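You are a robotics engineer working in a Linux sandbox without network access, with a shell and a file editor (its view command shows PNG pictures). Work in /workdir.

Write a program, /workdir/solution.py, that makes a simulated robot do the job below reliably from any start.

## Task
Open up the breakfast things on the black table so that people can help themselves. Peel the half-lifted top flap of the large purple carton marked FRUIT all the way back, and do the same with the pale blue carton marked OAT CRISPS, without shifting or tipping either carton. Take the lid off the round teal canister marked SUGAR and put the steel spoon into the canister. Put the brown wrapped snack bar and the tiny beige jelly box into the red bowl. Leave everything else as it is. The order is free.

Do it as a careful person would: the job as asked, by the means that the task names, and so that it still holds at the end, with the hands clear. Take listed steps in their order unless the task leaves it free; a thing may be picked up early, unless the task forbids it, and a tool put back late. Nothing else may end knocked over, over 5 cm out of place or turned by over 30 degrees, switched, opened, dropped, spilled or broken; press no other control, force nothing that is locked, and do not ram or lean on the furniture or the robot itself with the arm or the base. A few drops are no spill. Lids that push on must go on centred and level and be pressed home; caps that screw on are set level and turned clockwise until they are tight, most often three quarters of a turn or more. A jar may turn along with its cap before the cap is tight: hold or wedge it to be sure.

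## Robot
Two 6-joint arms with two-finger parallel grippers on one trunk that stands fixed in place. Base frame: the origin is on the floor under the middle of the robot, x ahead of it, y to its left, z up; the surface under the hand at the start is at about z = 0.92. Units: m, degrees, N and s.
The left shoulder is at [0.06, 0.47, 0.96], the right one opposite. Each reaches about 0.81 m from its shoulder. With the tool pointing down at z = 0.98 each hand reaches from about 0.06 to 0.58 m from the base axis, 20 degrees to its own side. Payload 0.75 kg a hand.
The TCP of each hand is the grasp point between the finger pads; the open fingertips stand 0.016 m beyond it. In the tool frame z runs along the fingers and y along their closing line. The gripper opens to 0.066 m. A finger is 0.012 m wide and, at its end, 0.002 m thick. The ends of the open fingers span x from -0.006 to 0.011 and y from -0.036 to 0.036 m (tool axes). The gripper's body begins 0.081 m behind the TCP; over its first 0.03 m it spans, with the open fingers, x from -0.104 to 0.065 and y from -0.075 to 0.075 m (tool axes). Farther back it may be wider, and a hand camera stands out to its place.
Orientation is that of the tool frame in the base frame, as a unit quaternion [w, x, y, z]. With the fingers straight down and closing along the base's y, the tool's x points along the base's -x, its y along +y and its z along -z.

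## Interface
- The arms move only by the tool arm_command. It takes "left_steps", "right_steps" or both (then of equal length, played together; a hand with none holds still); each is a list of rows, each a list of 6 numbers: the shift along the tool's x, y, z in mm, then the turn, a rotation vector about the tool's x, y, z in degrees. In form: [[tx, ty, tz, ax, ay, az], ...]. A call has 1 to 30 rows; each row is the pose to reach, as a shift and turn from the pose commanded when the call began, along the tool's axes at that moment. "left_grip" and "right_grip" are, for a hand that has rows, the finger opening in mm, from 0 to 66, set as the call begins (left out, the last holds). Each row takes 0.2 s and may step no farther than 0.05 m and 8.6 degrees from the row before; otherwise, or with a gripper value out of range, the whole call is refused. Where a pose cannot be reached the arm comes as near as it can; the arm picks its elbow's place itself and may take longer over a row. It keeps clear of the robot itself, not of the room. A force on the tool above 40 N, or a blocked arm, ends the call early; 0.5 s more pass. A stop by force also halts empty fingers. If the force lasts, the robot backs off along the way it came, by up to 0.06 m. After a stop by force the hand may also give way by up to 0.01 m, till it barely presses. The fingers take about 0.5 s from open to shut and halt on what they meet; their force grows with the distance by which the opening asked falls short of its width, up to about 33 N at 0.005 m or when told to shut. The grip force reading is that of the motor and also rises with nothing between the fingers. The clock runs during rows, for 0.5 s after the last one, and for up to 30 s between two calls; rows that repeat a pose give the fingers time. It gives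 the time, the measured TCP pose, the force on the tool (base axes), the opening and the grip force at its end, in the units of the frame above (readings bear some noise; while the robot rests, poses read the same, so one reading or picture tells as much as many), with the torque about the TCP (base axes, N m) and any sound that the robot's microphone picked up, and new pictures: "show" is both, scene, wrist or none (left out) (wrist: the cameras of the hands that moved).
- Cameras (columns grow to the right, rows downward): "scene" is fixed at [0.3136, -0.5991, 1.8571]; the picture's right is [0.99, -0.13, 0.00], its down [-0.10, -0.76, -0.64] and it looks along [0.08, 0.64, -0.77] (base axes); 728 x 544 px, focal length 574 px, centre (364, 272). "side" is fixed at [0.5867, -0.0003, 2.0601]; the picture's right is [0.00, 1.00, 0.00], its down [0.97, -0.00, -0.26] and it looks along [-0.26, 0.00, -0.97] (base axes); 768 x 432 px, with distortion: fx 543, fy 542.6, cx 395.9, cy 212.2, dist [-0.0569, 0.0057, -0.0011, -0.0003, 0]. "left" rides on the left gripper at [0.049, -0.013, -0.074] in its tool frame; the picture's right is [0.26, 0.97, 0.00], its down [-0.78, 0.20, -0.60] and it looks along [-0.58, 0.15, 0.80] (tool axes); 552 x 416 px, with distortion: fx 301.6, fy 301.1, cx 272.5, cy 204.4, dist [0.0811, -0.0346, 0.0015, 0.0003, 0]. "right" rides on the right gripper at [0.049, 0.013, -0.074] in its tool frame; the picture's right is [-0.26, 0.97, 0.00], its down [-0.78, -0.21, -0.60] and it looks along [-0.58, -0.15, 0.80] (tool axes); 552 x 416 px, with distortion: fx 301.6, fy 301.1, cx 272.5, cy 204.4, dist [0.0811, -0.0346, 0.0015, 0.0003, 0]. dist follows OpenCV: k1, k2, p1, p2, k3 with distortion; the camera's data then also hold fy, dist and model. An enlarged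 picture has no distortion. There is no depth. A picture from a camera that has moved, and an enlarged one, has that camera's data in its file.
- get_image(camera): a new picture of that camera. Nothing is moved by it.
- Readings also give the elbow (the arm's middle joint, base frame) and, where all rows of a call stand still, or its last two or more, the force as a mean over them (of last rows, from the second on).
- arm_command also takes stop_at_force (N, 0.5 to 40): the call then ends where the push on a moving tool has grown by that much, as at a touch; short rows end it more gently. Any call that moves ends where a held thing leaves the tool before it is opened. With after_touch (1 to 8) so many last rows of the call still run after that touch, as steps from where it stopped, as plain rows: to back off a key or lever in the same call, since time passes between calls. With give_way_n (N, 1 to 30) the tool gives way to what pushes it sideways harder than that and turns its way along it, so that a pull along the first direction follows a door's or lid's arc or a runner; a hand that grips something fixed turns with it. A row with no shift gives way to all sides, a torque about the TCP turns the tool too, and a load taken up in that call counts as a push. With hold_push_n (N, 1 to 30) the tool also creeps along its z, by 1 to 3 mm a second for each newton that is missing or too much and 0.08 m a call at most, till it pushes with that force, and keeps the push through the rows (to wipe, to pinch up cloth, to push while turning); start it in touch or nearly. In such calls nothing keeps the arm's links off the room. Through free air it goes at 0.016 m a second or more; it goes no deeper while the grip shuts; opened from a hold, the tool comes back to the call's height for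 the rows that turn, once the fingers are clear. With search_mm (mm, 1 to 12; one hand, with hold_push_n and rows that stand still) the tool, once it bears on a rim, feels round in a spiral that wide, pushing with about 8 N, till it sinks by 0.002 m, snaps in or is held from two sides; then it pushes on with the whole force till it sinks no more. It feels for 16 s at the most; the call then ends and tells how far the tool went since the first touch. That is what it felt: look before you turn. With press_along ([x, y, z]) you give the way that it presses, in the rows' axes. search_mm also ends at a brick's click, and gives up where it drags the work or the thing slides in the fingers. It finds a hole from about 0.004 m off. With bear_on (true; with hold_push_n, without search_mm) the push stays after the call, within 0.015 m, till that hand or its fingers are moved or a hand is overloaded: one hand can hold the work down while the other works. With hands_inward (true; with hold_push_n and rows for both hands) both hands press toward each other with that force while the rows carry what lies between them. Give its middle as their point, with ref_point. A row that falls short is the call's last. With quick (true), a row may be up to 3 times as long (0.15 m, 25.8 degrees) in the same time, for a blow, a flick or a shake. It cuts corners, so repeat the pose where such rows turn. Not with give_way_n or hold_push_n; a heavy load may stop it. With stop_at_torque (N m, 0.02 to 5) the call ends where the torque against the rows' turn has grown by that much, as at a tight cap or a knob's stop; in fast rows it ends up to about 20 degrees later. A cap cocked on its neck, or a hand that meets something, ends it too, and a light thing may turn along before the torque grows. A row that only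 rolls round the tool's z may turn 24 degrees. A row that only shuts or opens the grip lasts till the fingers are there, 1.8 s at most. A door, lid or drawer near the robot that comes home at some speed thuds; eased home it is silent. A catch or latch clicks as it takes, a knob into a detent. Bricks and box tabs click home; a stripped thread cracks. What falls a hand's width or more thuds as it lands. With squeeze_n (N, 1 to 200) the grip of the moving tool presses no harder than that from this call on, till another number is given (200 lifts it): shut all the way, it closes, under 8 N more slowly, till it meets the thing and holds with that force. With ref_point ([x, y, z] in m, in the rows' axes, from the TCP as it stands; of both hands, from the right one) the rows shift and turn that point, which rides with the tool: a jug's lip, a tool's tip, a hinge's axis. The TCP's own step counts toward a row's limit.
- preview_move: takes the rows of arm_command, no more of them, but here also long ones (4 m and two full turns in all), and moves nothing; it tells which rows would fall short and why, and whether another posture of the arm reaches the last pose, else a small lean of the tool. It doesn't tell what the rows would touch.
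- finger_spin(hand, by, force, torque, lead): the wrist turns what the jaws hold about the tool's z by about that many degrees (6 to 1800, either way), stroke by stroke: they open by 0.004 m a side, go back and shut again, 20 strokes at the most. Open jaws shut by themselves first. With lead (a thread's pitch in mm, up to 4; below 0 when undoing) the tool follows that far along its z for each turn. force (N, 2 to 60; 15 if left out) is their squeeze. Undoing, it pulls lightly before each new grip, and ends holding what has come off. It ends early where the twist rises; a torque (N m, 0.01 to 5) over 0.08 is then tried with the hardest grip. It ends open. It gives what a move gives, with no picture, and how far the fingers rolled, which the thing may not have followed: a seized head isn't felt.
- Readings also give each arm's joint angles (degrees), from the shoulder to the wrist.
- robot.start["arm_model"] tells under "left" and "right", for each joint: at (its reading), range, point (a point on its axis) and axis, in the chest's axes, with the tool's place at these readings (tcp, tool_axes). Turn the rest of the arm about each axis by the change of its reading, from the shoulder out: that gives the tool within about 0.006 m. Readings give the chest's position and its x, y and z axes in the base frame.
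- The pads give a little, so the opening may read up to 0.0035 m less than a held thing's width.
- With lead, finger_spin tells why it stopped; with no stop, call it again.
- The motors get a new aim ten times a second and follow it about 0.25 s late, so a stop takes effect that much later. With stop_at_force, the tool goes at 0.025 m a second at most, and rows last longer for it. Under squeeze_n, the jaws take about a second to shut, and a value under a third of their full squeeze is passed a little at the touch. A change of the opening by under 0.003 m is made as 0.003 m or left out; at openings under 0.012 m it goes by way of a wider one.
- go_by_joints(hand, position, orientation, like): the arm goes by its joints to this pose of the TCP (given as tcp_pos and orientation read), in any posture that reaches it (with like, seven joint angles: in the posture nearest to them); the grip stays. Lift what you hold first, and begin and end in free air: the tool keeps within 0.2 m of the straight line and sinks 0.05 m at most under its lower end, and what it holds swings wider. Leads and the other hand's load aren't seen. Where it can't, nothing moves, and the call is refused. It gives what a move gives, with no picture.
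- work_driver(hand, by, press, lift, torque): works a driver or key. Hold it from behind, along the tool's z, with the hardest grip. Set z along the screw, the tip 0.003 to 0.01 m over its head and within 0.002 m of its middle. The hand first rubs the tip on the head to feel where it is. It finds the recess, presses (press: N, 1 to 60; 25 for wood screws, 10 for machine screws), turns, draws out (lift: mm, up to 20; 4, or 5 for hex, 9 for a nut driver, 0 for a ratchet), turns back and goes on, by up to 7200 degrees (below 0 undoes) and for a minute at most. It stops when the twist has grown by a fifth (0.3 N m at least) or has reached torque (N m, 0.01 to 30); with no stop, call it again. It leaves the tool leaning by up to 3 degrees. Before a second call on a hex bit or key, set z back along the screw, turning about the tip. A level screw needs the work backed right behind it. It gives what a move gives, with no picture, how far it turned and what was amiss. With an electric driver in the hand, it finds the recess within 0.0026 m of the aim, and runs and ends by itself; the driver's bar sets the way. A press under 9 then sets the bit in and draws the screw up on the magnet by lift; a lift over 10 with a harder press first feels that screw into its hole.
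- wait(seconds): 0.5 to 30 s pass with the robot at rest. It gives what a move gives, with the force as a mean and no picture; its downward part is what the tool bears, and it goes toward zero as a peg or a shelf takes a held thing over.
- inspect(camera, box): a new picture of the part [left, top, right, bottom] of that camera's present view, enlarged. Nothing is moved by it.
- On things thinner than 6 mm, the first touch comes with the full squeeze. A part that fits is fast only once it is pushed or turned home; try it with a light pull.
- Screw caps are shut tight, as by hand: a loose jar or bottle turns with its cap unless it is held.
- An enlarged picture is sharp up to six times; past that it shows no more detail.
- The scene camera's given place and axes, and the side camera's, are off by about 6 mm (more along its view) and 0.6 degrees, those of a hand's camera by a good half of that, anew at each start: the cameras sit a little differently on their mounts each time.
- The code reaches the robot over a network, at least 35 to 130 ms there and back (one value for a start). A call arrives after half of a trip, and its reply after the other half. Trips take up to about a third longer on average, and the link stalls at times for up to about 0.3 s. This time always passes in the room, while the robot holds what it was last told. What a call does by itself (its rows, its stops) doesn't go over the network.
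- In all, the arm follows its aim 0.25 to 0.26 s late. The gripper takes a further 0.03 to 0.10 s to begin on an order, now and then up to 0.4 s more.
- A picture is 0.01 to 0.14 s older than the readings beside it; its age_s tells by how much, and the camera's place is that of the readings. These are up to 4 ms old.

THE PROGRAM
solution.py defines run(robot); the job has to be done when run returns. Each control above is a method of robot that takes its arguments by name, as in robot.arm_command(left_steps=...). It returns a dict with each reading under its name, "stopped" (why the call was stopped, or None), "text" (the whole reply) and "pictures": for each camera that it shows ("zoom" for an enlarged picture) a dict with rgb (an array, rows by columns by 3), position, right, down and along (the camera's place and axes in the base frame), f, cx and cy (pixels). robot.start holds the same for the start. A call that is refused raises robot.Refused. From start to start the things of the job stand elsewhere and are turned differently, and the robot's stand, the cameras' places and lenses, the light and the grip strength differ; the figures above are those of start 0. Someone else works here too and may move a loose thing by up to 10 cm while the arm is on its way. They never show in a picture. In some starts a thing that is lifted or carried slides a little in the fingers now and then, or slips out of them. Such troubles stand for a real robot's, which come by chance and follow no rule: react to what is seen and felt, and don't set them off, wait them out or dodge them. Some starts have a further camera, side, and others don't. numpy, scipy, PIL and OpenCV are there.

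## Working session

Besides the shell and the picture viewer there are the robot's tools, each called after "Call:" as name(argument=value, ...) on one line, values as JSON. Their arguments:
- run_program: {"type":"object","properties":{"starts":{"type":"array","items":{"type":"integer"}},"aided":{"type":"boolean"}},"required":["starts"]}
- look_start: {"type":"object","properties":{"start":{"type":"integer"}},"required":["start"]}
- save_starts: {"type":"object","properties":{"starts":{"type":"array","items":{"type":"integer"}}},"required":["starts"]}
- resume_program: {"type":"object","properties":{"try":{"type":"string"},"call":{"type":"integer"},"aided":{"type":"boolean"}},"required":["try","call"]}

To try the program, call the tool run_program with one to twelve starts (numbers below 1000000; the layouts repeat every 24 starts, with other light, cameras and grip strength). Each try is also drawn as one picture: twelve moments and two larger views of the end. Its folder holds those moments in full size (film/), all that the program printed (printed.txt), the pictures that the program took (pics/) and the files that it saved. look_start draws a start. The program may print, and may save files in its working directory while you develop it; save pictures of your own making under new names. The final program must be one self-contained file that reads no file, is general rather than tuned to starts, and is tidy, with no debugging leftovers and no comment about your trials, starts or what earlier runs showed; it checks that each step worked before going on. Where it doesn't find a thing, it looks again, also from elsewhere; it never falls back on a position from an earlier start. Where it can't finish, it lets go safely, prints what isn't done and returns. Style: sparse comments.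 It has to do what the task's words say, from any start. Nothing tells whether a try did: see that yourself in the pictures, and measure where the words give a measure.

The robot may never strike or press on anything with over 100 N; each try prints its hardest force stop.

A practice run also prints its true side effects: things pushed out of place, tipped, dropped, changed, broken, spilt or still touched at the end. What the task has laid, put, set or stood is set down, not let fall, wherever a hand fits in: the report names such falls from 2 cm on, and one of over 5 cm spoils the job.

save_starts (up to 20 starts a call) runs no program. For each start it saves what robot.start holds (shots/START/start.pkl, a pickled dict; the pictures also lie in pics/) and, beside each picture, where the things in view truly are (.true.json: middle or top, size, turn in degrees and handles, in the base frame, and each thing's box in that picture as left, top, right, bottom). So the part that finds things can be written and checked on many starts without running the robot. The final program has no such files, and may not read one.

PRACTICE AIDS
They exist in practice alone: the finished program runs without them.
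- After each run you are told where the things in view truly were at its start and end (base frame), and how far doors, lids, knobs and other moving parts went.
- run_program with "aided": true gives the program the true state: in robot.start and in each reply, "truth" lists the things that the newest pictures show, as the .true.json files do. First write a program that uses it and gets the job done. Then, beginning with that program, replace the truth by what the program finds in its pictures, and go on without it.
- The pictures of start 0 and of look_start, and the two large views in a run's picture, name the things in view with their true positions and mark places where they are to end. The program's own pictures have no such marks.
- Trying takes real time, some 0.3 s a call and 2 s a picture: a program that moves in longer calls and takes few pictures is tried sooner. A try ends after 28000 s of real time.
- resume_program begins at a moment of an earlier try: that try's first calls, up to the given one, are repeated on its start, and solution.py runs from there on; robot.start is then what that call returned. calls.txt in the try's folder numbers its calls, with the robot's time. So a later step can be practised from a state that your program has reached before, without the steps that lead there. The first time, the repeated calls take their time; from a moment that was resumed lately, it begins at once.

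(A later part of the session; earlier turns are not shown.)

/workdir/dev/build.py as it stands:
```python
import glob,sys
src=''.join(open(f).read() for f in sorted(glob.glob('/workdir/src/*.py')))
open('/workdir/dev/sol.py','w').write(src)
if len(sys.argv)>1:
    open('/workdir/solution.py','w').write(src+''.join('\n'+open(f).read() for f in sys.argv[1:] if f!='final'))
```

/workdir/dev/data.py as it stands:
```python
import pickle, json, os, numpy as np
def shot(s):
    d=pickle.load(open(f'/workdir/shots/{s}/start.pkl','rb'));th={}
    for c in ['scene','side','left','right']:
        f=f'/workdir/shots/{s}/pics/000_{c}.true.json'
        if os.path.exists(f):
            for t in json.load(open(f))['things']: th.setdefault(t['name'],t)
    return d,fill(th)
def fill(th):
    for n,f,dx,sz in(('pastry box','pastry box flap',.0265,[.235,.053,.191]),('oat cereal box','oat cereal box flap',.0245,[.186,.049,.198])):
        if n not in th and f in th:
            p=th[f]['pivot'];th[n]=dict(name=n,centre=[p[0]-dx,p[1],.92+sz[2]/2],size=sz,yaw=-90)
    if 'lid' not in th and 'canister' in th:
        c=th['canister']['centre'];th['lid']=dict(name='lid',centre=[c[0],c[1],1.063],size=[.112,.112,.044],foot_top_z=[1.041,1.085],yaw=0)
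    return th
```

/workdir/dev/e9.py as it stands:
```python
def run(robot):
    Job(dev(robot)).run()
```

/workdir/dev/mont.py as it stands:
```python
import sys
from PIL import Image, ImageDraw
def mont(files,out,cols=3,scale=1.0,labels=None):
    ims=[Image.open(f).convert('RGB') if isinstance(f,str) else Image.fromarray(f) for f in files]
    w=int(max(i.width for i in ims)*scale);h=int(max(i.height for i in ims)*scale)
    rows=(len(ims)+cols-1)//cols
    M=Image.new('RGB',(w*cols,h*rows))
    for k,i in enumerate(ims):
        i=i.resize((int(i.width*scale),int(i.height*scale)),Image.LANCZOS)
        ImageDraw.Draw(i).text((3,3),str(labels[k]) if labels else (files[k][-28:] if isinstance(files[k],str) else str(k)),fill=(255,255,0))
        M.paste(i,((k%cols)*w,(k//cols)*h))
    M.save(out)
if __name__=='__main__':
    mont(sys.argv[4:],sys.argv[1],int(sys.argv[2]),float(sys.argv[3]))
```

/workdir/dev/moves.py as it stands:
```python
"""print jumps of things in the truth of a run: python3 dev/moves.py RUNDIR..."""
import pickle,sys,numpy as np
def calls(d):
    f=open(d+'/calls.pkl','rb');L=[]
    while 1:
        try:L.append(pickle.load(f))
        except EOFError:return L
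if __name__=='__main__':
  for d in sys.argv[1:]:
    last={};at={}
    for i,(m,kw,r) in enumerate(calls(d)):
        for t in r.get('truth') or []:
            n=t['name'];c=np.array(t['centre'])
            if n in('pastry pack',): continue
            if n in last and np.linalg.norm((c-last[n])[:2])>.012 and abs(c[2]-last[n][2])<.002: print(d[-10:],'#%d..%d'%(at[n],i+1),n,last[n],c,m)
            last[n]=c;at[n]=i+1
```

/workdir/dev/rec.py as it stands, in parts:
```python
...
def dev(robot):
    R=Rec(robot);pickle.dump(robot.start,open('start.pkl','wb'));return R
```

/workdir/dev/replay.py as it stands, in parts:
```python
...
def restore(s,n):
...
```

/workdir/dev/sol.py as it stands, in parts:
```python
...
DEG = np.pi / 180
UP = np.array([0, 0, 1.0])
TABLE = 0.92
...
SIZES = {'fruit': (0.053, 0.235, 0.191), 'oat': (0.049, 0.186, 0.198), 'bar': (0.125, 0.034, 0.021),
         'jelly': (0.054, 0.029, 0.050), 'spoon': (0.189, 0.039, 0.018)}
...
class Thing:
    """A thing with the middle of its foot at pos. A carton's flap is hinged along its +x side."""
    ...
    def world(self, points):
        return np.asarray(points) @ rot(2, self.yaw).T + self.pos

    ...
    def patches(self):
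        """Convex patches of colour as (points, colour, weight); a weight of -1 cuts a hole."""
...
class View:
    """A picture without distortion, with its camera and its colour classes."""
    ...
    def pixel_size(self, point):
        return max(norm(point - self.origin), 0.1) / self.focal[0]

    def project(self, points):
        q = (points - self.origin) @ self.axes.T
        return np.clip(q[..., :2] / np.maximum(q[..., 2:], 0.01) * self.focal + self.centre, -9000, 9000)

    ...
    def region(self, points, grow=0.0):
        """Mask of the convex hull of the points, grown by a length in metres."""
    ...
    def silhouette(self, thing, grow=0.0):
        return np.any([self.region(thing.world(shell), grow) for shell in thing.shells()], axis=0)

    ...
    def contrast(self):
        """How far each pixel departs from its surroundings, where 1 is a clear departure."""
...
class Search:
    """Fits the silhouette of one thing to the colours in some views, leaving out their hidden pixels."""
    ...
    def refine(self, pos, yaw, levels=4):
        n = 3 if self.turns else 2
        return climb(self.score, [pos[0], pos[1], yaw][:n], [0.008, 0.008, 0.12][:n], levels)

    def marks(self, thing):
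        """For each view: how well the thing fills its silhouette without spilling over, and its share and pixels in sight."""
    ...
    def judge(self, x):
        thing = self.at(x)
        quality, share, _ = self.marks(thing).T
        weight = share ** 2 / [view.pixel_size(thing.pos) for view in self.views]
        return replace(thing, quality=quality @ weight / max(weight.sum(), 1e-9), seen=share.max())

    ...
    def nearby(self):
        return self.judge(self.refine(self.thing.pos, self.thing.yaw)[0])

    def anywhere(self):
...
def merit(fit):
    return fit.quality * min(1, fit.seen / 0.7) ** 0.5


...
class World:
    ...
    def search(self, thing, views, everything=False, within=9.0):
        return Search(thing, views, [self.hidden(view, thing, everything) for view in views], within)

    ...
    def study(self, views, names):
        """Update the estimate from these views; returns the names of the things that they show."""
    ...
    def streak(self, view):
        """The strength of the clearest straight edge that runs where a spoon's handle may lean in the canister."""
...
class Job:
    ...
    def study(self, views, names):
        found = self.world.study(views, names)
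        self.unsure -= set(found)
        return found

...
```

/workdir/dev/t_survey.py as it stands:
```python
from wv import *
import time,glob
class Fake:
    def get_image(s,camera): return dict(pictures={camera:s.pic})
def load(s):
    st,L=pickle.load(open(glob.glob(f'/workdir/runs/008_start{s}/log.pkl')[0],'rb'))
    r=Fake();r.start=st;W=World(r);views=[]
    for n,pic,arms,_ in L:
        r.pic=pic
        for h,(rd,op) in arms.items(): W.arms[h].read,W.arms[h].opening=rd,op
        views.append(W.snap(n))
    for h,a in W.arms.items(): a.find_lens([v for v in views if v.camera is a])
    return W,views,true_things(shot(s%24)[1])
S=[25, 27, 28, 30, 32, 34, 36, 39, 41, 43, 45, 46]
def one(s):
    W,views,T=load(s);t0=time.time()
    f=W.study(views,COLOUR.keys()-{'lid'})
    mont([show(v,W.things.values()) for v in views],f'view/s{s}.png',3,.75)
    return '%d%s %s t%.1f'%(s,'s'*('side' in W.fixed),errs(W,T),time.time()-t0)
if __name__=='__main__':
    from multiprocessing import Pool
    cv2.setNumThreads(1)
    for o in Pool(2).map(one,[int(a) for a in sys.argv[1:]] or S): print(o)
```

View /workdir/runs/021_start15/film.png

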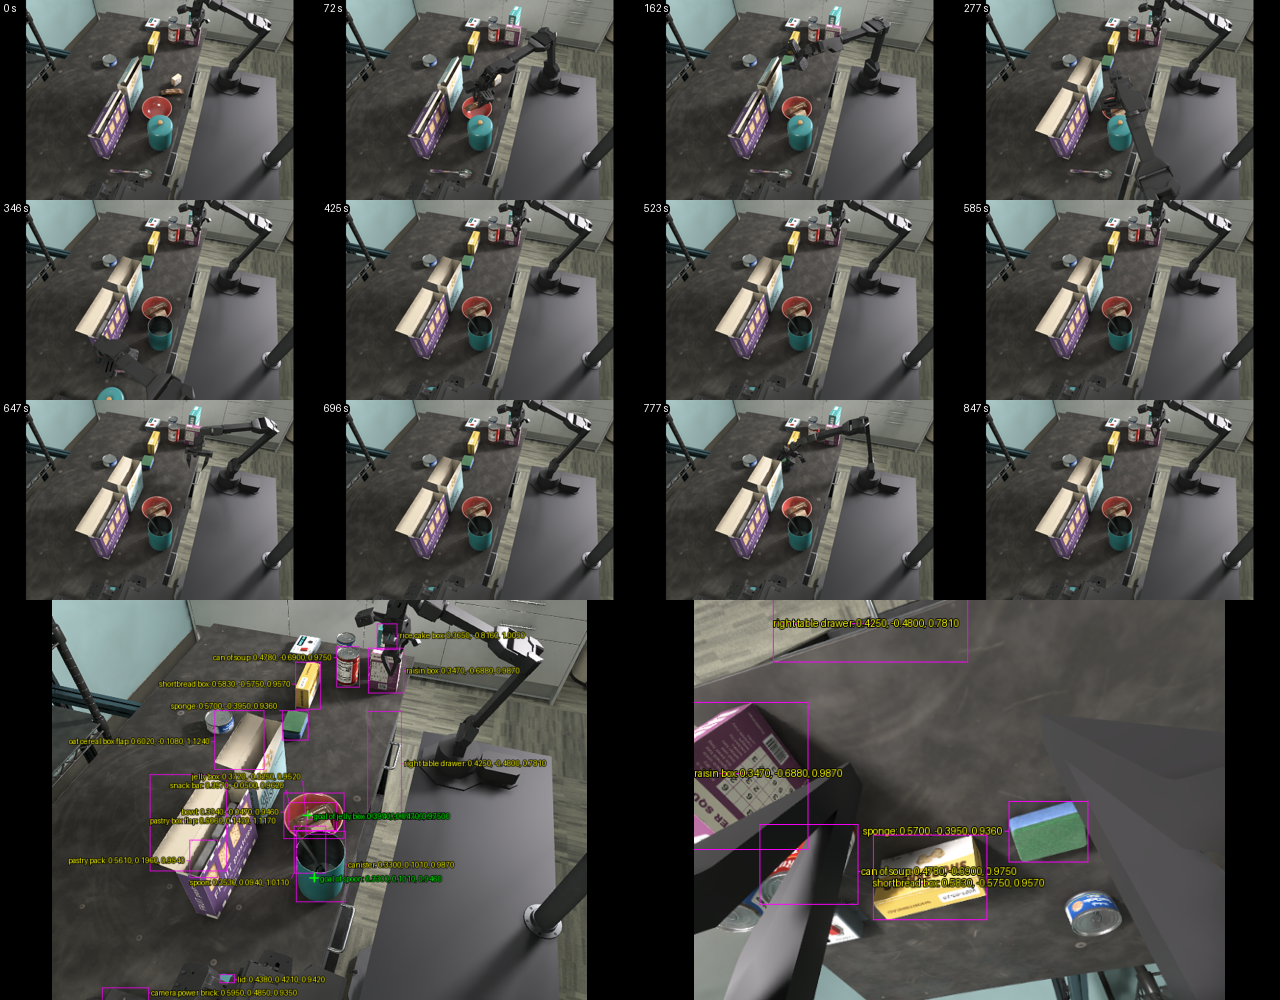

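```bash
cd /workdir && grep -n "study" runs/021_start15/dev.txt | sed -n '28,70p' | cut -c1-170; cat dev/v1.py; cat dev/replay.py | head -40
```

```text
311:  study283 ['spoon'] found ['spoon'] :: spoon 2,-3/0 cpu0.4
319:  study290 ['spoon'] found ['spoon'] :: spoon 2,-3/0 cpu0.4
336:  study306 ['canister'] found ['canister'] :: canister 2,-1/0 cpu0.3
343:  study312 ['canister'] found ['canister'] :: canister 2,-2/0 cpu0.4
360:  study328 ['canister'] found ['canister'] :: canister 2,-2/0 cpu0.4
377:  study344 ['canister'] found ['canister'] :: canister 2,-3/0 cpu0.4
382:  study348 ['spoon', ''] found [] :: spoon? cpu1.7
399:  study364 ['spoon'] found [] :: spoon? cpu2.6
416:  study380 ['spoon'] found ['spoon'] :: spoon -95,-386/-70 cpu2.5
422:  study385 ['spoon'] found ['spoon'] :: spoon -95,-387/-70 cpu1.8
427:  study389 ['spoon'] found ['spoon'] :: spoon -96,-387/-70 cpu0.4
435:  study396 ['spoon'] found ['spoon'] :: spoon -96,-387/-70 cpu0.5
453:  study413 ['spoon', ''] found [] :: spoon -96,-387/-70 cpu1.9
470:  study429 ['spoon'] found [] :: spoon? cpu2.8
487:  study445 ['spoon'] found [] :: spoon? cpu2.5
491:  study448 ['bowl', 'canister', 'fruit', 'oat', 'lid'] found ['bowl', 'canister', 'fruit', 'oat', 'lid'] :: bowl 2,-1/0 | canister 3,-2/0 | fruit 1,-2/-0 fl171(170) p
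496:  study452 ['spoon', ''] found [] :: spoon? cpu1.8
513:  study468 ['spoon'] found [] :: spoon? cpu2.9
530:  study484 ['spoon'] found ['spoon'] :: spoon -95,-388/-70 cpu2.7
536:  study489 ['spoon'] found ['spoon'] :: spoon -95,-388/-70 cpu1.8
541:  study493 ['spoon'] found ['spoon'] :: spoon -96,-388/-70 cpu0.5
549:  study500 ['spoon'] found [] :: spoon -96,-388/-70 cpu1.9
556:  study506 ['spoon', ''] found [] :: spoon -96,-388/-70 cpu2.1
573:  study522 ['spoon'] found [] :: spoon? cpu3.1
590:  study538 ['spoon'] found [] :: spoon? cpu2.8
594:  study541 ['bowl', 'canister', 'fruit', 'oat', 'lid'] found ['bowl', 'canister', 'fruit', 'oat', 'lid'] :: bowl 2,-1/0 | canister 3,-2/0 | fruit 1,-2/-0 fl171(170) p
599:  study545 ['spoon', ''] found ['spoon'] :: spoon 260,-406/50 cpu2.1
607:  study552 ['spoon'] found ['spoon'] :: spoon 260,-405/50 cpu2.0
612:  study556 ['spoon'] found ['spoon'] :: spoon 260,-405/50 cpu2.0
620:  study563 ['spoon'] found [] :: spoon 260,-405/50 cpu1.9
627:  study569 ['spoon', ''] found [] :: spoon 260,-405/50 cpu2.0
644:  study585 ['spoon'] found [] :: spoon? cpu3.0
661:  study601 ['spoon'] found [] :: spoon? cpu2.6
import sys;sys.path.insert(0,'dev')
from replay import *
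import replay
ims=[];lab=[]
for a in sys.argv[3:]:
    d,ns=a.split(':');replay.rdir=lambda s:'runs/'+d
    for n in ns.split(','):
        J,views,names,truth=restore(0,int(n));f=J.world.study(views,names)
        v=views[0];ims.append(show(v,list(J.things.values())));lab.append(f'{d}:{n} {f}')
mont(ims,'view/m.png',int(sys.argv[1]),float(sys.argv[2]),lab)
from wv import *
import glob
class Fake:
    def get_image(s,camera): return dict(pictures={camera:s.pic})
def rdir(s): return sorted(glob.glob(f'/workdir/runs/*_start{s}'))[-1]
def studies(s): return sorted(int(f[-7:-4]) for f in glob.glob(rdir(s)+'/study_*.pkl'))
def restore(s,n):
    d=rdir(s);r=Fake();r.start=pickle.load(open(d+'/start.pkl','rb'));J=Job(r);W=J.world
    st,raws,names,truth=pickle.load(open(d+'/study_%03d.pkl'%n,'rb'))
    W.things.update({k:Thing(**{a:b for a,b in v.items() if a in Thing.__dataclass_fields__}) for k,v in st['things'].items()});W.aligned=st['aligned']
    keep=np.arange(len(W.cov)) if len(W.cov)==len(st['cov']) else np.r_[0:9,15:24,30:len(W.cov)]
    W.cov[np.ix_(keep,keep)],W.pending[keep]=st['cov'],st['pending']
    for k,c in W.cameras.items(): c.error[:len(st['err'][k])]=st['err'][k]
    for k,a in W.arms.items(): a.error[12:]=st['lens'][k]
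    views=[]
    for name,pic,arms in raws:
        r.pic=pic
        for h,(rd,op,ld) in arms.items(): W.arms[h].read,W.arms[h].opening,W.arms[h].load=rd,op,ld
        views.append(W.snap(name))
    return J,views,names,truth
if __name__=='__main__':
    ims=[];lab=[]
    for a in sys.argv[3:]:
        s,ns=a.split(':') if ':' in a else (a,None)
        for n in ([int(x) for x in ns.split(',')] if ns else studies(s)[1:]):
            J,views,names,truth=restore(s,n);f=J.world.study(views,names)
            for v in views: ims.append(show(v,[J.things[k] for k in names if k in J.things]));lab.append(f'{s}:{n} {f}')
    mont(ims,'view/m.png',int(sys.argv[1]),float(sys.argv[2]),lab)
```

```bash
cd /workdir && cat > dev/t_streak.py <<'E'
import sys,re;sys.path.insert(0,'dev')
from replay import *
import replay
ims=[];lab=[]
for d in sorted(glob.glob('runs/02[0-9]_start*')):
    L=open(d+'/dev.txt').read().split('\n')
    # last canister-only study after the spoon release
    idx=[i for i,l in enumerate(L) if l.startswith('  study') and "['canister'] found" in l and l.split()[1]=="['canister']"]
    if not idx: continue
    n=int(L[idx[-1]].split()[0][5:]);replay.rdir=lambda s:d
    J,views,names,truth=restore(0,n);f=J.world.study(views,names);v=views[0]
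    s=J.world.streak(v);c=J.things['canister']
    p=v.project(c.pos+UP*.12);x,y=np.int32(p);im=np.uint8(np.clip((v.rgb/255)**.6*255,0,255))
    pad=cv2.copyMakeBorder(im,200,200,200,200,cv2.BORDER_CONSTANT);ims.append(pad[y+200-130:y+200+130,x+200-130:x+200+130].copy());lab.append(f'{d[5:]} {n} {s:.2f}')
    print(d,n,round(s,2),truth['spoon']['centre'])
mont(ims,'view/m.png',4,1,lab)
E
python3 dev/t_streak.py
```

```text
runs/020_start2 507 2.15 [0.451, 0.134, 1.009]
runs/020_start20 353 0.21 [0.314, 0.237, 0.929]
runs/020_start22 453 3.03 [0.457, 0.092, 1.009]
runs/020_start7 417 2.55 [0.359, 0.0, 1.01]
runs/020_start8 513 5.63 [0.452, -0.013, 1.009]
runs/021_start11 342 8.04 [0.443, 0.008, 1.01]
runs/021_start12 345 3.9 [0.378, 0.038, 1.01]
runs/021_start13 344 4.73 [0.331, 0.066, 1.008]
runs/021_start15 344 1.23 [0.353, 0.094, 1.011]
runs/021_start16 345 3.83 [0.469, 0.05, 1.01]
runs/021_start21 394 4.29 [0.4, 0.066, 1.009]
```

View /workdir/view/m.png

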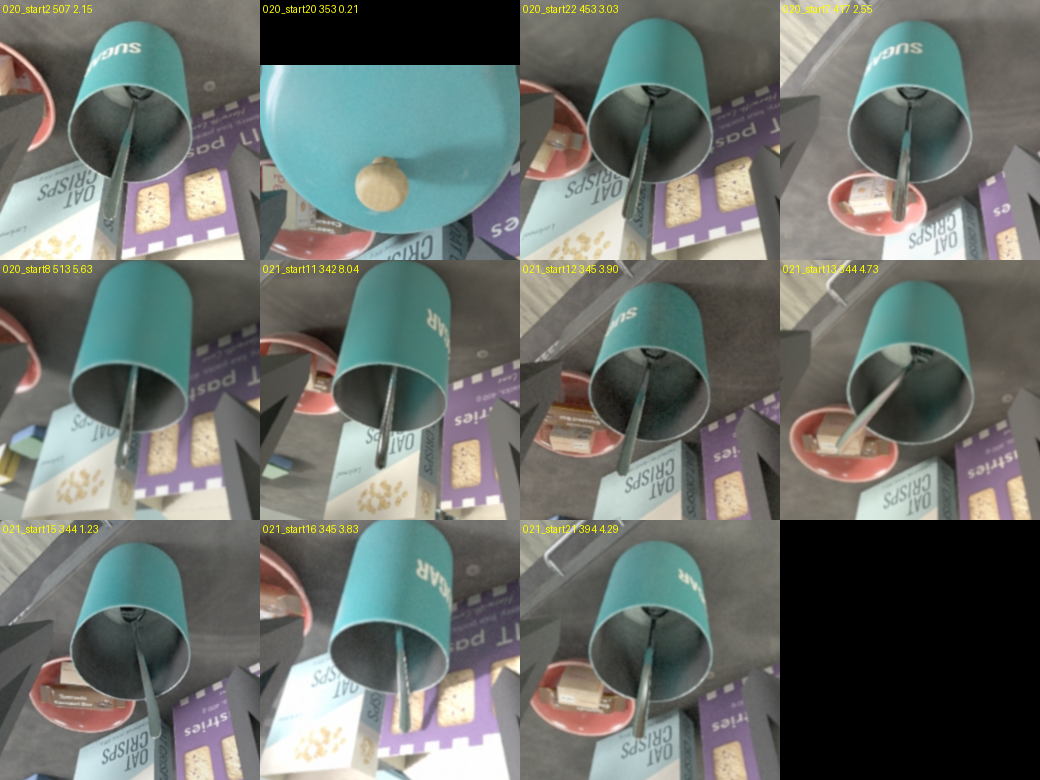

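```bash
cd /workdir && python3 dev/v1.py 3 0.7 021_start15:385,389,396,545,552,556
```

```text
(no output)
```

View /workdir/view/m.png

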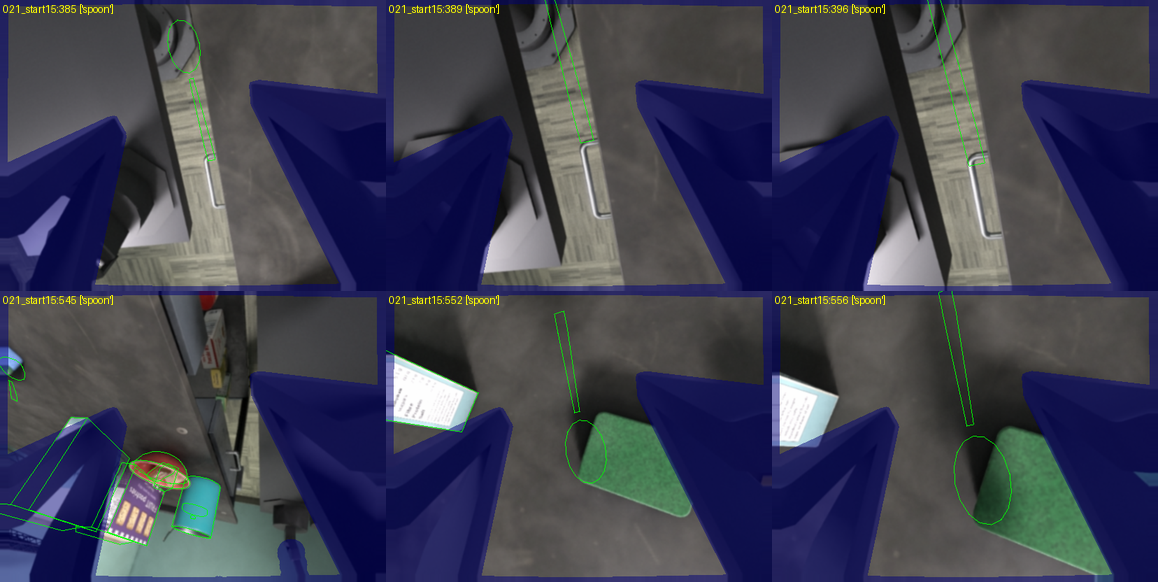

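```bash
cd /workdir && cat dev/tr.py; for s in 16 15 11; do n=$(grep -n "study.*\['jelly', 'bowl'\]" runs/021_start$s/dev.txt | head -1 | sed 's/.*study\([0-9]*\).*/\1/'); echo == $s $n; python3 dev/tr.py 021_start$s 'jelly box' $((n-20)) $((n-2)) | cut -c1-200; done
```

```text
"""python3 dev/tr.py 016_start0 'jelly' A B : calls A..B with the truth of one thing"""
import sys;sys.path.insert(0,'/workdir/dev')
from moves import *
d='/workdir/runs/'+sys.argv[1];L=calls(d);nm=sys.argv[2];a,b=int(sys.argv[3]),int(sys.argv[4])
f=lambda v,k=1000:','.join('%d'%round(x*k) for x in v)
for i in range(a-1,min(b,len(L))):
    m,kw,r=L[i]
    if m!='arm_command': print(i+1,'pic',kw['camera'][:2]) if kw['camera'] in('left','right') else 0;continue
    h='left' if 'left_steps' in kw else 'right'
    T=[t for t in r.get('truth') or [] if t['name'].startswith(nm) and (nm.endswith('flap') or 'flap' not in t['name'])]
    t=T[0] if T else None
    tt='' if not t else ('piv %s a%.0f'%(f(t['pivot']),t['now']) if 'pivot' in t else '%s y%d t%d'%(f(t['centre']),t['yaw'],t.get('tilt',0)))
    print(i+1,'n%d'%len(kw[h+'_steps']),f(r[h+'_tcp_pos']),'F'+f(r[h+'_force'],1),('g%.1f/%s>'%(kw[h+'_grip'],kw.get('squeeze_n','')) if h+'_grip' in kw else '')+'o%.1f f%.1f'%(r[h+'_opening']*1000,r[h+'_grasp_force']),'|',tt,'STOP' if r['stopped'] else '')
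== 16 119
99 n3 399,-121,1045 F-2,-2,-9 o23.8 f4.6 | 397,-125,1033 y45 t1 
100 n3 397,-124,1032 F18,20,8 o23.8 f5.1 | 395,-128,1020 y45 t1 
101 n3 397,-124,1023 F18,20,6 o23.8 f4.9 | 395,-127,1011 y45 t1 
102 n3 397,-124,1014 F14,16,5 o23.8 f4.9 | 395,-127,1002 y45 t1 
103 pic ri
106 n4 399,-124,1008 F-3,-3,1 o23.8 f5.0 | 396,-127,997 y45 t1 
107 n5 398,-125,1006 F16,17,5 o23.8 f4.6 | 396,-128,994 y45 t1 
108 n3 397,-123,1002 F16,17,7 o23.8 f5.2 | 395,-126,991 y45 t0 
109 n4 397,-123,1000 F12,14,6 o23.8 f4.8 | 395,-126,989 y45 t0 
110 n5 398,-124,991 F4,4,6 o23.8 f4.9 | 395,-127,979 y45 t1 
111 n2 398,-123,988 F3,4,7 o23.8 f5.1 | 395,-127,976 y45 t1 
112 n3 398,-123,984 F3,3,6 o23.8 f5.2 | 396,-126,972 y44 t1 
113 n5 398,-123,983 F3,2,6 g0.0/2.5>o23.8 f4.8 | 396,-127,972 y44 t1 
114 n5 398,-124,983 F-2,-3,3 g39.8/200>o39.8 f0.1 | 394,-124,952 y47 t43 
115 n8 400,-122,1056 F-18,-18,-12 o39.8 f0.1 | 394,-124,952 y47 t43 
116 n7 301,-150,1215 F0,-2,-12 g66.0/>o65.8 f0.1 | 394,-124,952 y47 t43 
117 pic ri
== 15 119
99 n2 372,-24,1041 F-14,-23,-11 o23.8 f4.5 | 373,-23,1030 y46 t0 
100 n4 371,-24,1029 F16,26,7 o23.8 f4.7 | 371,-23,1018 y46 t0 
101 n3 371,-24,1021 F16,25,8 o23.8 f4.5 | 371,-23,1010 y46 t0 
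102 n3 371,-24,1010 F16,24,7 o23.8 f4.5 | 371,-23,999 y46 t0 
103 pic ri
106 n3 369,-24,1004 F15,24,5 o23.8 f4.7 | 369,-23,993 y46 t0 
107 n2 370,-25,1003 F14,23,6 o23.8 f4.7 | 370,-24,992 y46 t0 
108 n3 371,-25,997 F15,24,5 o23.8 f4.4 | 371,-24,986 y46 t0 
109 n2 371,-26,994 F16,23,5 o23.8 f4.1 | 371,-24,983 y46 t0 
110 n3 371,-26,990 F7,11,-2 o23.8 f4.3 | 371,-24,979 y46 t0 
111 n3 371,-25,990 F12,18,3 o23.8 f4.8 | 371,-24,979 y46 t0 
112 n5 371,-25,983 F12,18,4 o23.8 f4.7 | 371,-24,971 y46 t0 
113 n5 371,-25,983 F11,16,4 g0.0/2.5>o23.8 f4.6 | 371,-24,971 y46 t0 
114 n5 371,-25,983 F6,8,-1 g39.8/200>o39.5 f0.1 | 372,-25,952 y47 t43 
115 n8 366,-30,1056 F-2,-5,-8 o39.5 f0.1 | 372,-25,952 y47 t43 
116 n18 413,-92,1070 F2,3,-5 g66.0/>o65.8 f0.1 | 372,-25,952 y47 t43 
117 pic ri
== 11 121
101 n3 392,-118,1049 F2,4,-7 o25.2 f3.0 | 390,-115,1034 y45 t1 
102 n3 392,-121,1039 F19,22,10 o25.2 f2.9 | 390,-117,1025 y45 t1 
103 n3 392,-121,1030 F19,20,8 o25.2 f3.2 | 390,-117,1016 y45 t1 
104 n3 390,-121,1019 F20,20,7 o25.2 f2.9 | 388,-117,1004 y44 t1 
105 pic ri
108 n3 390,-122,1018 F13,13,4 o25.2 f3.1 | 389,-118,1003 y44 t1 
109 n4 390,-120,1015 F13,14,7 o25.2 f2.6 | 388,-116,1000 y44 t1 
110 n4 389,-120,1009 F11,12,5 o25.2 f3.1 | 388,-116,995 y45 t1 
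111 n5 392,-122,1002 F5,4,7 o25.2 f3.0 | 390,-118,987 y44 t1 
112 n3 392,-121,997 F3,4,7 o25.2 f3.1 | 390,-117,982 y44 t1 
113 n3 391,-120,994 F3,3,7 o25.2 f3.1 | 389,-116,979 y44 t2 
114 n3 391,-121,987 F8,6,6 o25.2 f3.2 | 389,-117,972 y45 t2 
115 n5 391,-121,987 F6,5,6 g0.0/2.5>o25.2 f3.4 | 389,-117,972 y45 t2 
116 n5 391,-121,986 F-3,-4,0 g41.2/200>o41.1 f0.1 | 393,-119,965 y44 t6 
117 n8 390,-119,1063 F-18,-20,-14 o41.1 f0.0 | 393,-119,965 y44 t6 
118 n18 397,-190,1152 F17,15,13 g66.0/>o65.9 f0.0 | 393,-119,965 y44 t6 
119 pic ri
```

```bash
cd /workdir && cat dev/t_margin.py dev/wv.py | head -90
```

```text
from t_survey import *
def one(s):
    W,views,T=load(s)
    if len(sys.argv)>1:
        views=[v for v in views if v.camera.name!='side']
    W.study(views,COLOUR.keys()-{'lid'})
    out=errs(W,T)+'\n    '
    for n in ('jelly','bar','spoon','oat'):
        t=W.things.get(n,T[n]);S_=W.search(t,views,True);good=S_.judge([*t.pos[:2],t.yaw])
        hid=[h|v.silhouette(t,.01) for h,v in zip(S_.hidden,views)]
        bad=Search(t,views,hid).anywhere()
        out+=' %s %.2f/%.2f(%.2f,%.2f)'%(n,merit(good),merit(bad),*bad.pos[:2])
    return '%d %s'%(s,out)
if __name__=='__main__':
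    from multiprocessing import Pool
    cv2.setNumThreads(1)
    for o in Pool(2).map(one,S): print(o)
import sys,pickle; sys.path.insert(0,'/workdir/dev')
from sol import *
from data import *
from mont import mont
np.set_printoptions(precision=2,suppress=True,linewidth=160)
TN={'fruit':'pastry box','oat':'oat cereal box','canister':'canister','bowl':'bowl','bar':'snack bar','jelly':'jelly box','spoon':'spoon'}
def true_things(th):
    out={}
    for n,tn in TN.items():
        if tn not in th: continue
        T=th[tn];yaw=T['yaw']*DEG if n in('bar','jelly','spoon') else 0
        out[n]=Thing(n,np.array([*T['centre'][:2],TABLE]),yaw,SIZES.get(n,()))
    return out
def log(s,run='007'):
    L=pickle.load(open(f'/workdir/runs/{run}_start{s}/log.pkl','rb'));th=shot(s%24)[1]
    return L[0][1],L[1:],true_things(th)
def rpose(r,h):
    w,*v=r[h+'_orientation'];return np.array(r[h+'_tcp_pos']),Rotation.from_quat([*v,w]).as_matrix()
def show(v,things):
    im=np.uint8(v.rgb).copy();im[v.hidden]=im[v.hidden]//2+np.uint8([0,0,60])
    for t in things:
        for p in t.shells()+t.details(t.local(v.origin)):
            if v.depth(t.world(p)).min()>.02: cv2.polylines(im,[v.hull(t.world(p))],True,(0,255,0),1,shift=4)
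    return im
def errs(W,T):
    out=[]
    for n,t in W.things.items():
        if n in T:
            dy=wrap((t.yaw-T[n].yaw)/DEG,360 if n=='spoon' else 180) if n not in('bowl','canister') else 0
            out.append('%s %d,%d/%d'%(n[:3],*np.round((t.pos-T[n].pos)[:2]*1000),round(dy)))
    return ' | '.join(out)
```

```bash
cd /workdir && python3 dev/build.py dev/rec.py dev/e9.py && cat > dev/t_spoon.py <<'E'
import sys,re;sys.path.insert(0,'dev')
from replay import *
import replay,sol
def v0(self,colour):
    return np.minimum(self.contrast(), 1) * 2 - 1
def mk(s0,s1):
    def f(self,colour):
        b=self.balanced;chroma=np.ptp(b,axis=2)/(b.max(2)+.3)
        return np.minimum(self.contrast(),1)*2*np.clip((s1-chroma)/(s1-s0),0,1).astype(np.float32)-1
    return f
VAR={'base':v0,'g.15-.3':mk(.15,.3),'g.1-.2':mk(.1,.2),'g.25-.4':mk(.25,.4)}
ev0=View.evidence
def one(a):
    d,n=a;replay.rdir=lambda s:d
    J,views,names,truth=restore(0,n);W=J.world;W.study(views,names)
    T=truth['spoon'];t=Thing('spoon',np.array([*T['centre'][:2],TABLE]),T['yaw']*DEG,SIZES['spoon']);on=T['centre'][2]<.94
    out='%s:%d nv%d '%(d[5:],n,len(views))
    for k,f in VAR.items():
        View.evidence=lambda s,c:f(s,c) if c=='steel' else ev0(s,c)
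        S_=W.search(t,views,True);good=merit(S_.nearby()) if on else 0
        hid=[h|v.silhouette(t,.01) for h,v in zip(S_.hidden,views)] if on else S_.hidden
        bad=Search(t,views,hid).anywhere()
        out+=' | %.2f/%.2f(%.2f,%.2f)'%(good,merit(bad),*bad.pos[:2])
    return out
if __name__=='__main__':
    jobs=[]
    for d in sorted(glob.glob('runs/02[01]_start*')):
        L=[l for l in open(d+'/dev.txt') if l.startswith('  study')]
        ns=[int(l.split()[0][5:]) for l in L if "'spoon'" in l.split('found')[0]]
        only=[int(l.split()[0][5:]) for l in L if l.split()[1]=="['spoon']"]
        jobs+=[(d,ns[0])]+[(d,n) for n in only[:1]]
    jobs+=[('runs/021_start15',n) for n in (348,364,380,413,452,545)]
    from multiprocessing import Pool
    cv2.setNumThreads(1);print(list(VAR))
    for o in Pool(2).imap(one,jobs): print(o,flush=True)
E
OMP_NUM_THREADS=1 python3 dev/t_spoon.py
```

```text
['base', 'g.15-.3', 'g.1-.2', 'g.25-.4']
020_start2:15 nv8  | 0.86/0.45(0.26,0.32) | 0.85/0.46(0.26,0.32) | 0.76/0.43(0.27,0.24) | 0.86/0.46(0.26,0.32)
020_start2:444 nv3  | 0.86/0.50(0.27,0.34) | 0.81/0.50(0.27,0.34) | 0.73/0.51(0.26,0.23) | 0.86/0.50(0.27,0.34)
020_start20:15 nv8  | 0.76/0.46(0.26,0.02) | 0.76/0.46(0.26,0.02) | 0.71/0.45(0.26,0.01) | 0.76/0.46(0.26,0.02)
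020_start20:395 nv3  | 0.80/0.64(0.62,-0.40) | 0.80/0.46(0.27,-0.04) | 0.74/0.46(0.27,-0.04) | 0.80/0.53(0.61,-0.40)
020_start22:15 nv8  | 0.86/0.39(0.26,0.15) | 0.86/0.42(0.62,-0.50) | 0.80/0.44(0.51,0.16) | 0.86/0.41(0.62,-0.49)
020_start22:393 nv3  | 0.85/0.54(0.27,0.19) | 0.82/0.54(0.27,0.19) | 0.76/0.70(0.62,-0.50) | 0.84/0.54(0.27,0.19)
020_start7:15 nv8  | 0.87/0.61(0.43,-0.03) | 0.75/0.61(0.43,-0.03) | 0.60/0.61(0.43,-0.03) | 0.82/0.61(0.43,-0.03)
020_start7:353 nv3  | 0.79/0.51(0.25,-0.05) | 0.70/0.51(0.25,-0.05) | 0.57/0.51(0.25,-0.05) | 0.78/0.51(0.25,-0.05)
020_start8:15 nv8  | 0.69/0.53(0.38,-0.06) | 0.65/0.53(0.38,-0.06) | 0.59/0.53(0.38,-0.06) | 0.68/0.56(0.59,-0.47)
020_start8:451 nv3  | 0.71/0.57(0.26,0.02) | 0.70/0.57(0.26,0.02) | 0.65/0.57(0.26,0.03) | 0.71/0.57(0.26,0.02)
021_start11:15 nv8  | 0.81/0.44(0.31,-0.02) | 0.81/0.47(0.67,-0.53) | 0.78/0.48(0.31,-0.01) | 0.81/0.44(0.31,-0.02)
021_start11:281 nv3  | 0.78/0.58(0.32,-0.02) | 0.76/0.58(0.32,-0.02) | 0.70/0.58(0.32,-0.02) | 0.77/0.58(0.32,-0.02)
021_start12:15 nv8  | 0.81/0.58(0.43,-0.19) | 0.81/0.58(0.43,-0.19) | 0.75/0.58(0.43,-0.19) | 0.81/0.58(0.43,-0.19)
021_start12:282 nv3  | 0.82/0.56(0.27,-0.50) | 0.80/0.56(0.27,-0.50) | 0.74/0.56(0.27,-0.50) | 0.82/0.56(0.27,-0.50)
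021_start13:15 nv8  | 0.87/0.56(0.61,0.35) | 0.86/0.56(0.61,0.35) | 0.80/0.56(0.61,0.35) | 0.87/0.56(0.61,0.35)
021_start13:279 nv3  | 0.88/0.60(0.27,0.37) | 0.87/0.60(0.27,0.37) | 0.83/0.60(0.27,0.37) | 0.88/0.60(0.27,0.37)
021_start15:15 nv8  | 0.85/0.52(0.26,-0.36) | 0.78/0.52(0.26,-0.36) | 0.67/0.52(0.26,-0.35) | 0.83/0.52(0.26,-0.36)
021_start15:279 nv3  | 0.79/0.59(0.26,-0.38) | 0.71/0.62(0.26,-0.29) | 0.62/0.60(0.26,-0.29) | 0.78/0.65(0.26,-0.29)
021_start16:15 nv8  | 0.66/0.56(0.39,0.00) | 0.64/0.56(0.39,0.00) | 0.59/0.55(0.39,0.00) | 0.65/0.56(0.39,0.00)
021_start16:283 nv3  | 0.66/0.50(0.60,0.34) | 0.66/0.50(0.60,0.34) | 0.60/0.50(0.60,0.34) | 0.66/0.50(0.60,0.34)
021_start21:15 nv8  | 0.81/0.51(0.32,-0.01) | 0.75/0.51(0.32,-0.01) | 0.65/0.51(0.32,-0.01) | 0.80/0.51(0.32,-0.01)
021_start21:331 nv3  | 0.76/0.45(0.32,-0.12) | 0.76/0.45(0.32,-0.12) | 0.71/0.45(0.32,-0.12) | 0.76/0.45(0.32,-0.12)
021_start15:348 nv3  | 0.00/0.44(0.26,-0.37) | 0.00/0.44(0.26,-0.37) | 0.00/0.45(0.26,-0.44) | 0.00/0.44(0.26,-0.37)
021_start15:364 nv8  | 0.00/0.53(0.26,-0.36) | 0.00/0.53(0.26,-0.36) | 0.00/0.52(0.26,-0.36) | 0.00/0.53(0.26,-0.36)
021_start15:380 nv8  | 0.00/0.63(0.26,-0.36) | 0.00/0.59(0.26,-0.29) | 0.00/0.57(0.26,-0.29) | 0.00/0.61(0.26,-0.29)
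021_start15:413 nv3  | 0.00/0.51(0.56,-0.45) | 0.00/0.51(0.54,-0.47) | 0.00/0.52(0.25,-0.34) | 0.00/0.61(0.56,-0.54)
021_start15:452 nv3  | 0.00/0.52(0.26,-0.14) | 0.00/0.51(0.54,-0.47) | 0.00/0.52(0.26,-0.28) | 0.00/0.63(0.56,-0.54)
021_start15:545 nv3  | 0.00/0.53(0.26,-0.14) | 0.00/0.51(0.54,-0.47) | 0.00/0.53(0.26,-0.28) | 0.00/0.49(0.25,-0.34)
```

```bash
cd /workdir && cat > dev/t_spoon2.py <<'E'
import sys,re;sys.path.insert(0,'dev')
from replay import *
import replay
ims=[];lab=[]
for a in sys.argv[1:]:
    d,n=a.split(':');replay.rdir=lambda s:'runs/'+d
    J,views,names,truth=restore(0,int(n));W=J.world;W.study(views,names)
    t=W.things['spoon'];S_=W.search(t,views,True);M=S_.marks(t)
    for v,m,w in zip(views,M,S_.weights):
        if m[1]<.5: continue
        x,y=np.int32(v.project(t.pos));r=int(.12/v.pixel_size(t.pos))
        for im in (np.uint8(np.clip((v.rgb/255)**.7*255,0,255)),np.uint8(np.dstack([(w['steel']+1)*127]*3))):
            pad=cv2.copyMakeBorder(im,400,400,400,400,cv2.BORDER_CONSTANT);ims.append(cv2.resize(pad[y+400-r:y+400+r,x+400-r:x+400+r],(200,200)));lab.append(f'{d[9:]} {v.camera.name} {m[0]:.2f}')
mont(ims,'view/m.png',6,1,lab)
E
python3 dev/t_spoon2.py 021_start16:15 020_start8:15 021_start16:283
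```

```text
(no output)
```

View /workdir/view/m.png

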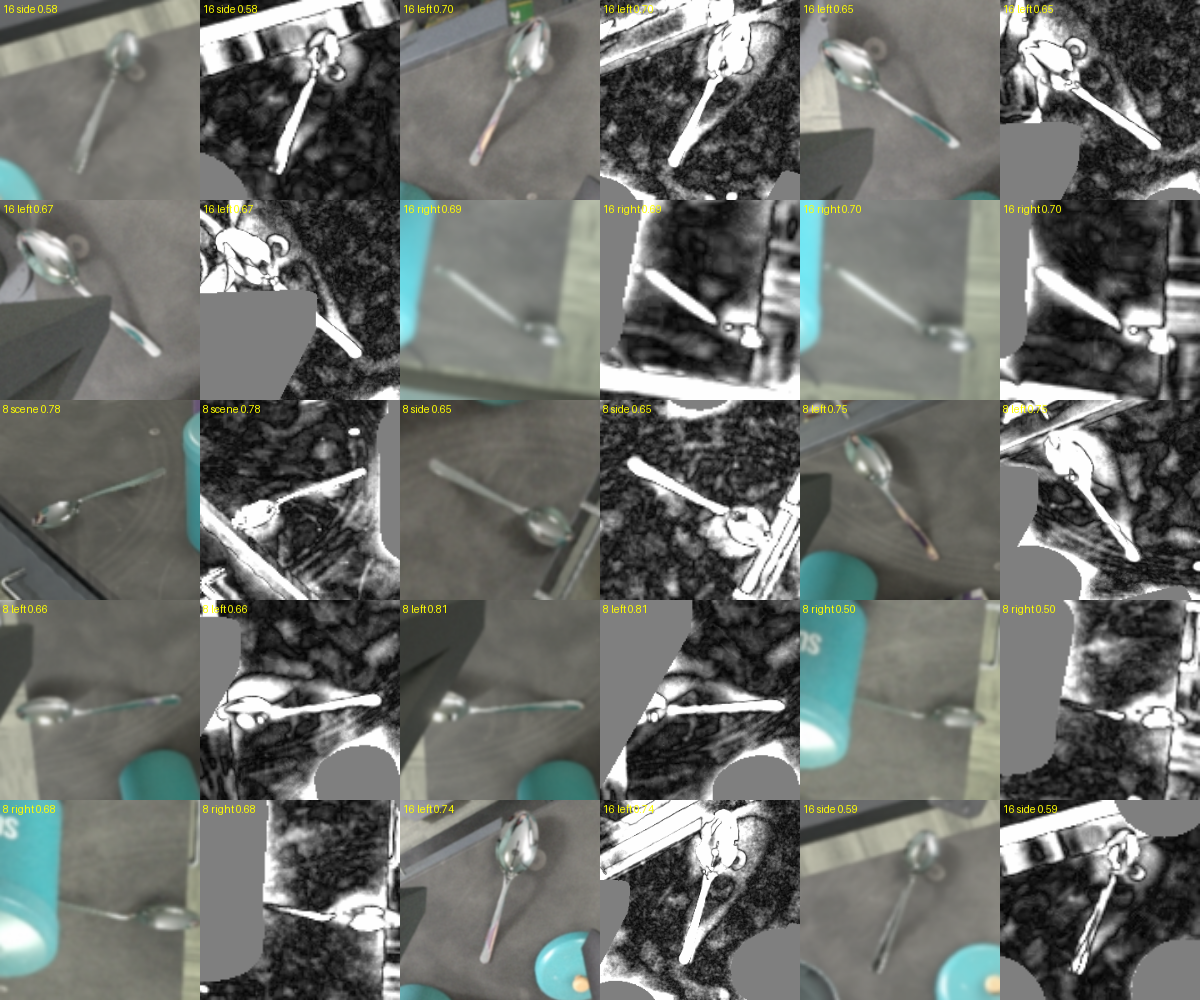

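```bash
cd /workdir && cat > dev/t_spoon3.py <<'E'
import sys,re;sys.path.insert(0,'dev')
from replay import *
import replay,sol
m0=Search.marks
def mk(mode,g0=.005,g1=.014):
  def marks(self, thing):
    out=m0(self,thing)
    if thing.name!='spoon' or mode=='base': return out
    (scoop,_,_),(stem,_,_)=thing.patches()
    for mark,view,weights,hidden in zip(out,self.views,self.weights,self.hidden):
        if not mark[1]: continue
        w=weights['steel'];F=np.clip(w*.8+.4,0,1);Sp=np.clip(w*1.4-.4,0,1)
        a,b=view.region(scoop)&~hidden,view.region(stem)&~hidden
        rim=view.region(stem,g1)&~view.region(stem,g0)&~view.region(scoop,.014)&~hidden
        if rim.sum()<10 or b.sum()<10: mark[:]=0;continue
        if mode=='A': mark[0]=F[a|b].mean()-Sp[rim].mean()
        if mode=='A2': mark[0]=F[a|b].mean()-2*Sp[rim].mean()
        if mode=='M': mark[0]=min(F[b].mean(),F[a].mean() if a.sum()>10 else 1)-Sp[rim].mean()
        if mode=='M2': mark[0]=min(F[b].mean(),F[a].mean() if a.sum()>10 else 1)-2*Sp[rim].mean()
        if mode=='S': mark[0]=F[b].mean()-Sp[rim].mean()
        if mode=='S2': mark[0]=F[b].mean()-2*Sp[rim].mean()
    return out
  return marks
VAR={k:mk(k) for k in ('base','A','A2','M','M2','S2')}
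VAR['A2n']=mk('A2',.003,.01);VAR['M2n']=mk('M2',.003,.01)
def one(a):
    d,n=a;replay.rdir=lambda s:d;Search.marks=m0
    J,views,names,truth=restore(0,n);W=J.world;W.study(views,names)
    T=truth['spoon'];t=Thing('spoon',np.array([*T['centre'][:2],TABLE]),T['yaw']*DEG,SIZES['spoon']);on=T['centre'][2]<.94
    out='%-12s'%('%s:%d'%(d[14:],n))
    S_=W.search(t,views,True);x=S_.refine(t.pos,t.yaw)[0]
    hid=[h|v.silhouette(t,.01) for h,v in zip(S_.hidden,views)] if on else S_.hidden
    B=Search(t,views,hid);xs=[];j0=B.judge;B.judge=lambda x:(xs.append(x),j0(x))[1];B.anywhere();R=[]
    for k,f in VAR.items():
        Search.marks=f
        R.append((merit(S_.judge(x)) if on else np.nan,max(merit(j0(y)) for y in xs)))
        out+=' | %.2f/%.2f'%R[-1]
    return out,R
if __name__=='__main__':
    jobs=[]
    for d in sorted(glob.glob('runs/02[01]_start*')):
        L=[l for l in open(d+'/dev.txt') if l.startswith('  study')]
        ns=[int(l.split()[0][5:]) for l in L if "'spoon'" in l.split('found')[0]]
        only=[int(l.split()[0][5:]) for l in L if l.split()[1]=="['spoon']"]
        jobs+=[(d,ns[0])]+[(d,n) for n in only[:3] if n<300 or d!='runs/021_start15']
    jobs+=[('runs/021_start15',n) for n in (348,364,380,385,389,413,452,545,552)]
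    from multiprocessing import Pool
    cv2.setNumThreads(1);print(list(VAR));A=[]
    for o,R in Pool(2).imap(one,jobs): A.append(R);print(o,flush=True) if len(sys.argv)>1 else 0
    A=np.array(A);print('true min',np.nanmin(A[...,0],0),'\ntrue p10',np.nanquantile(A[...,0],.1,axis=0),'\nfalse p90',np.quantile(A[...,1],.9,axis=0),'\nfalse max',A[...,1].max(0))
    pickle.dump((jobs,A),open('/tmp/sp.pkl','wb'))
E
time OMP_NUM_THREADS=1 python3 dev/t_spoon3.py
```

```text
['base', 'A', 'A2', 'M', 'M2', 'S2', 'A2n', 'M2n']
true min [0.18 0.18 0.16 0.18 0.16 0.16 0.15 0.15] 
true p10 [0.66 0.72 0.6  0.68 0.57 0.6  0.5  0.48] 
false p90 [0.63 0.68 0.52 0.62 0.49 0.65 0.48 0.39] 
false max [0.68 0.69 0.6  0.68 0.59 0.74 0.6  0.58]
real	1m37.398s
user	3m7.228s
sys	0m4.773s
```

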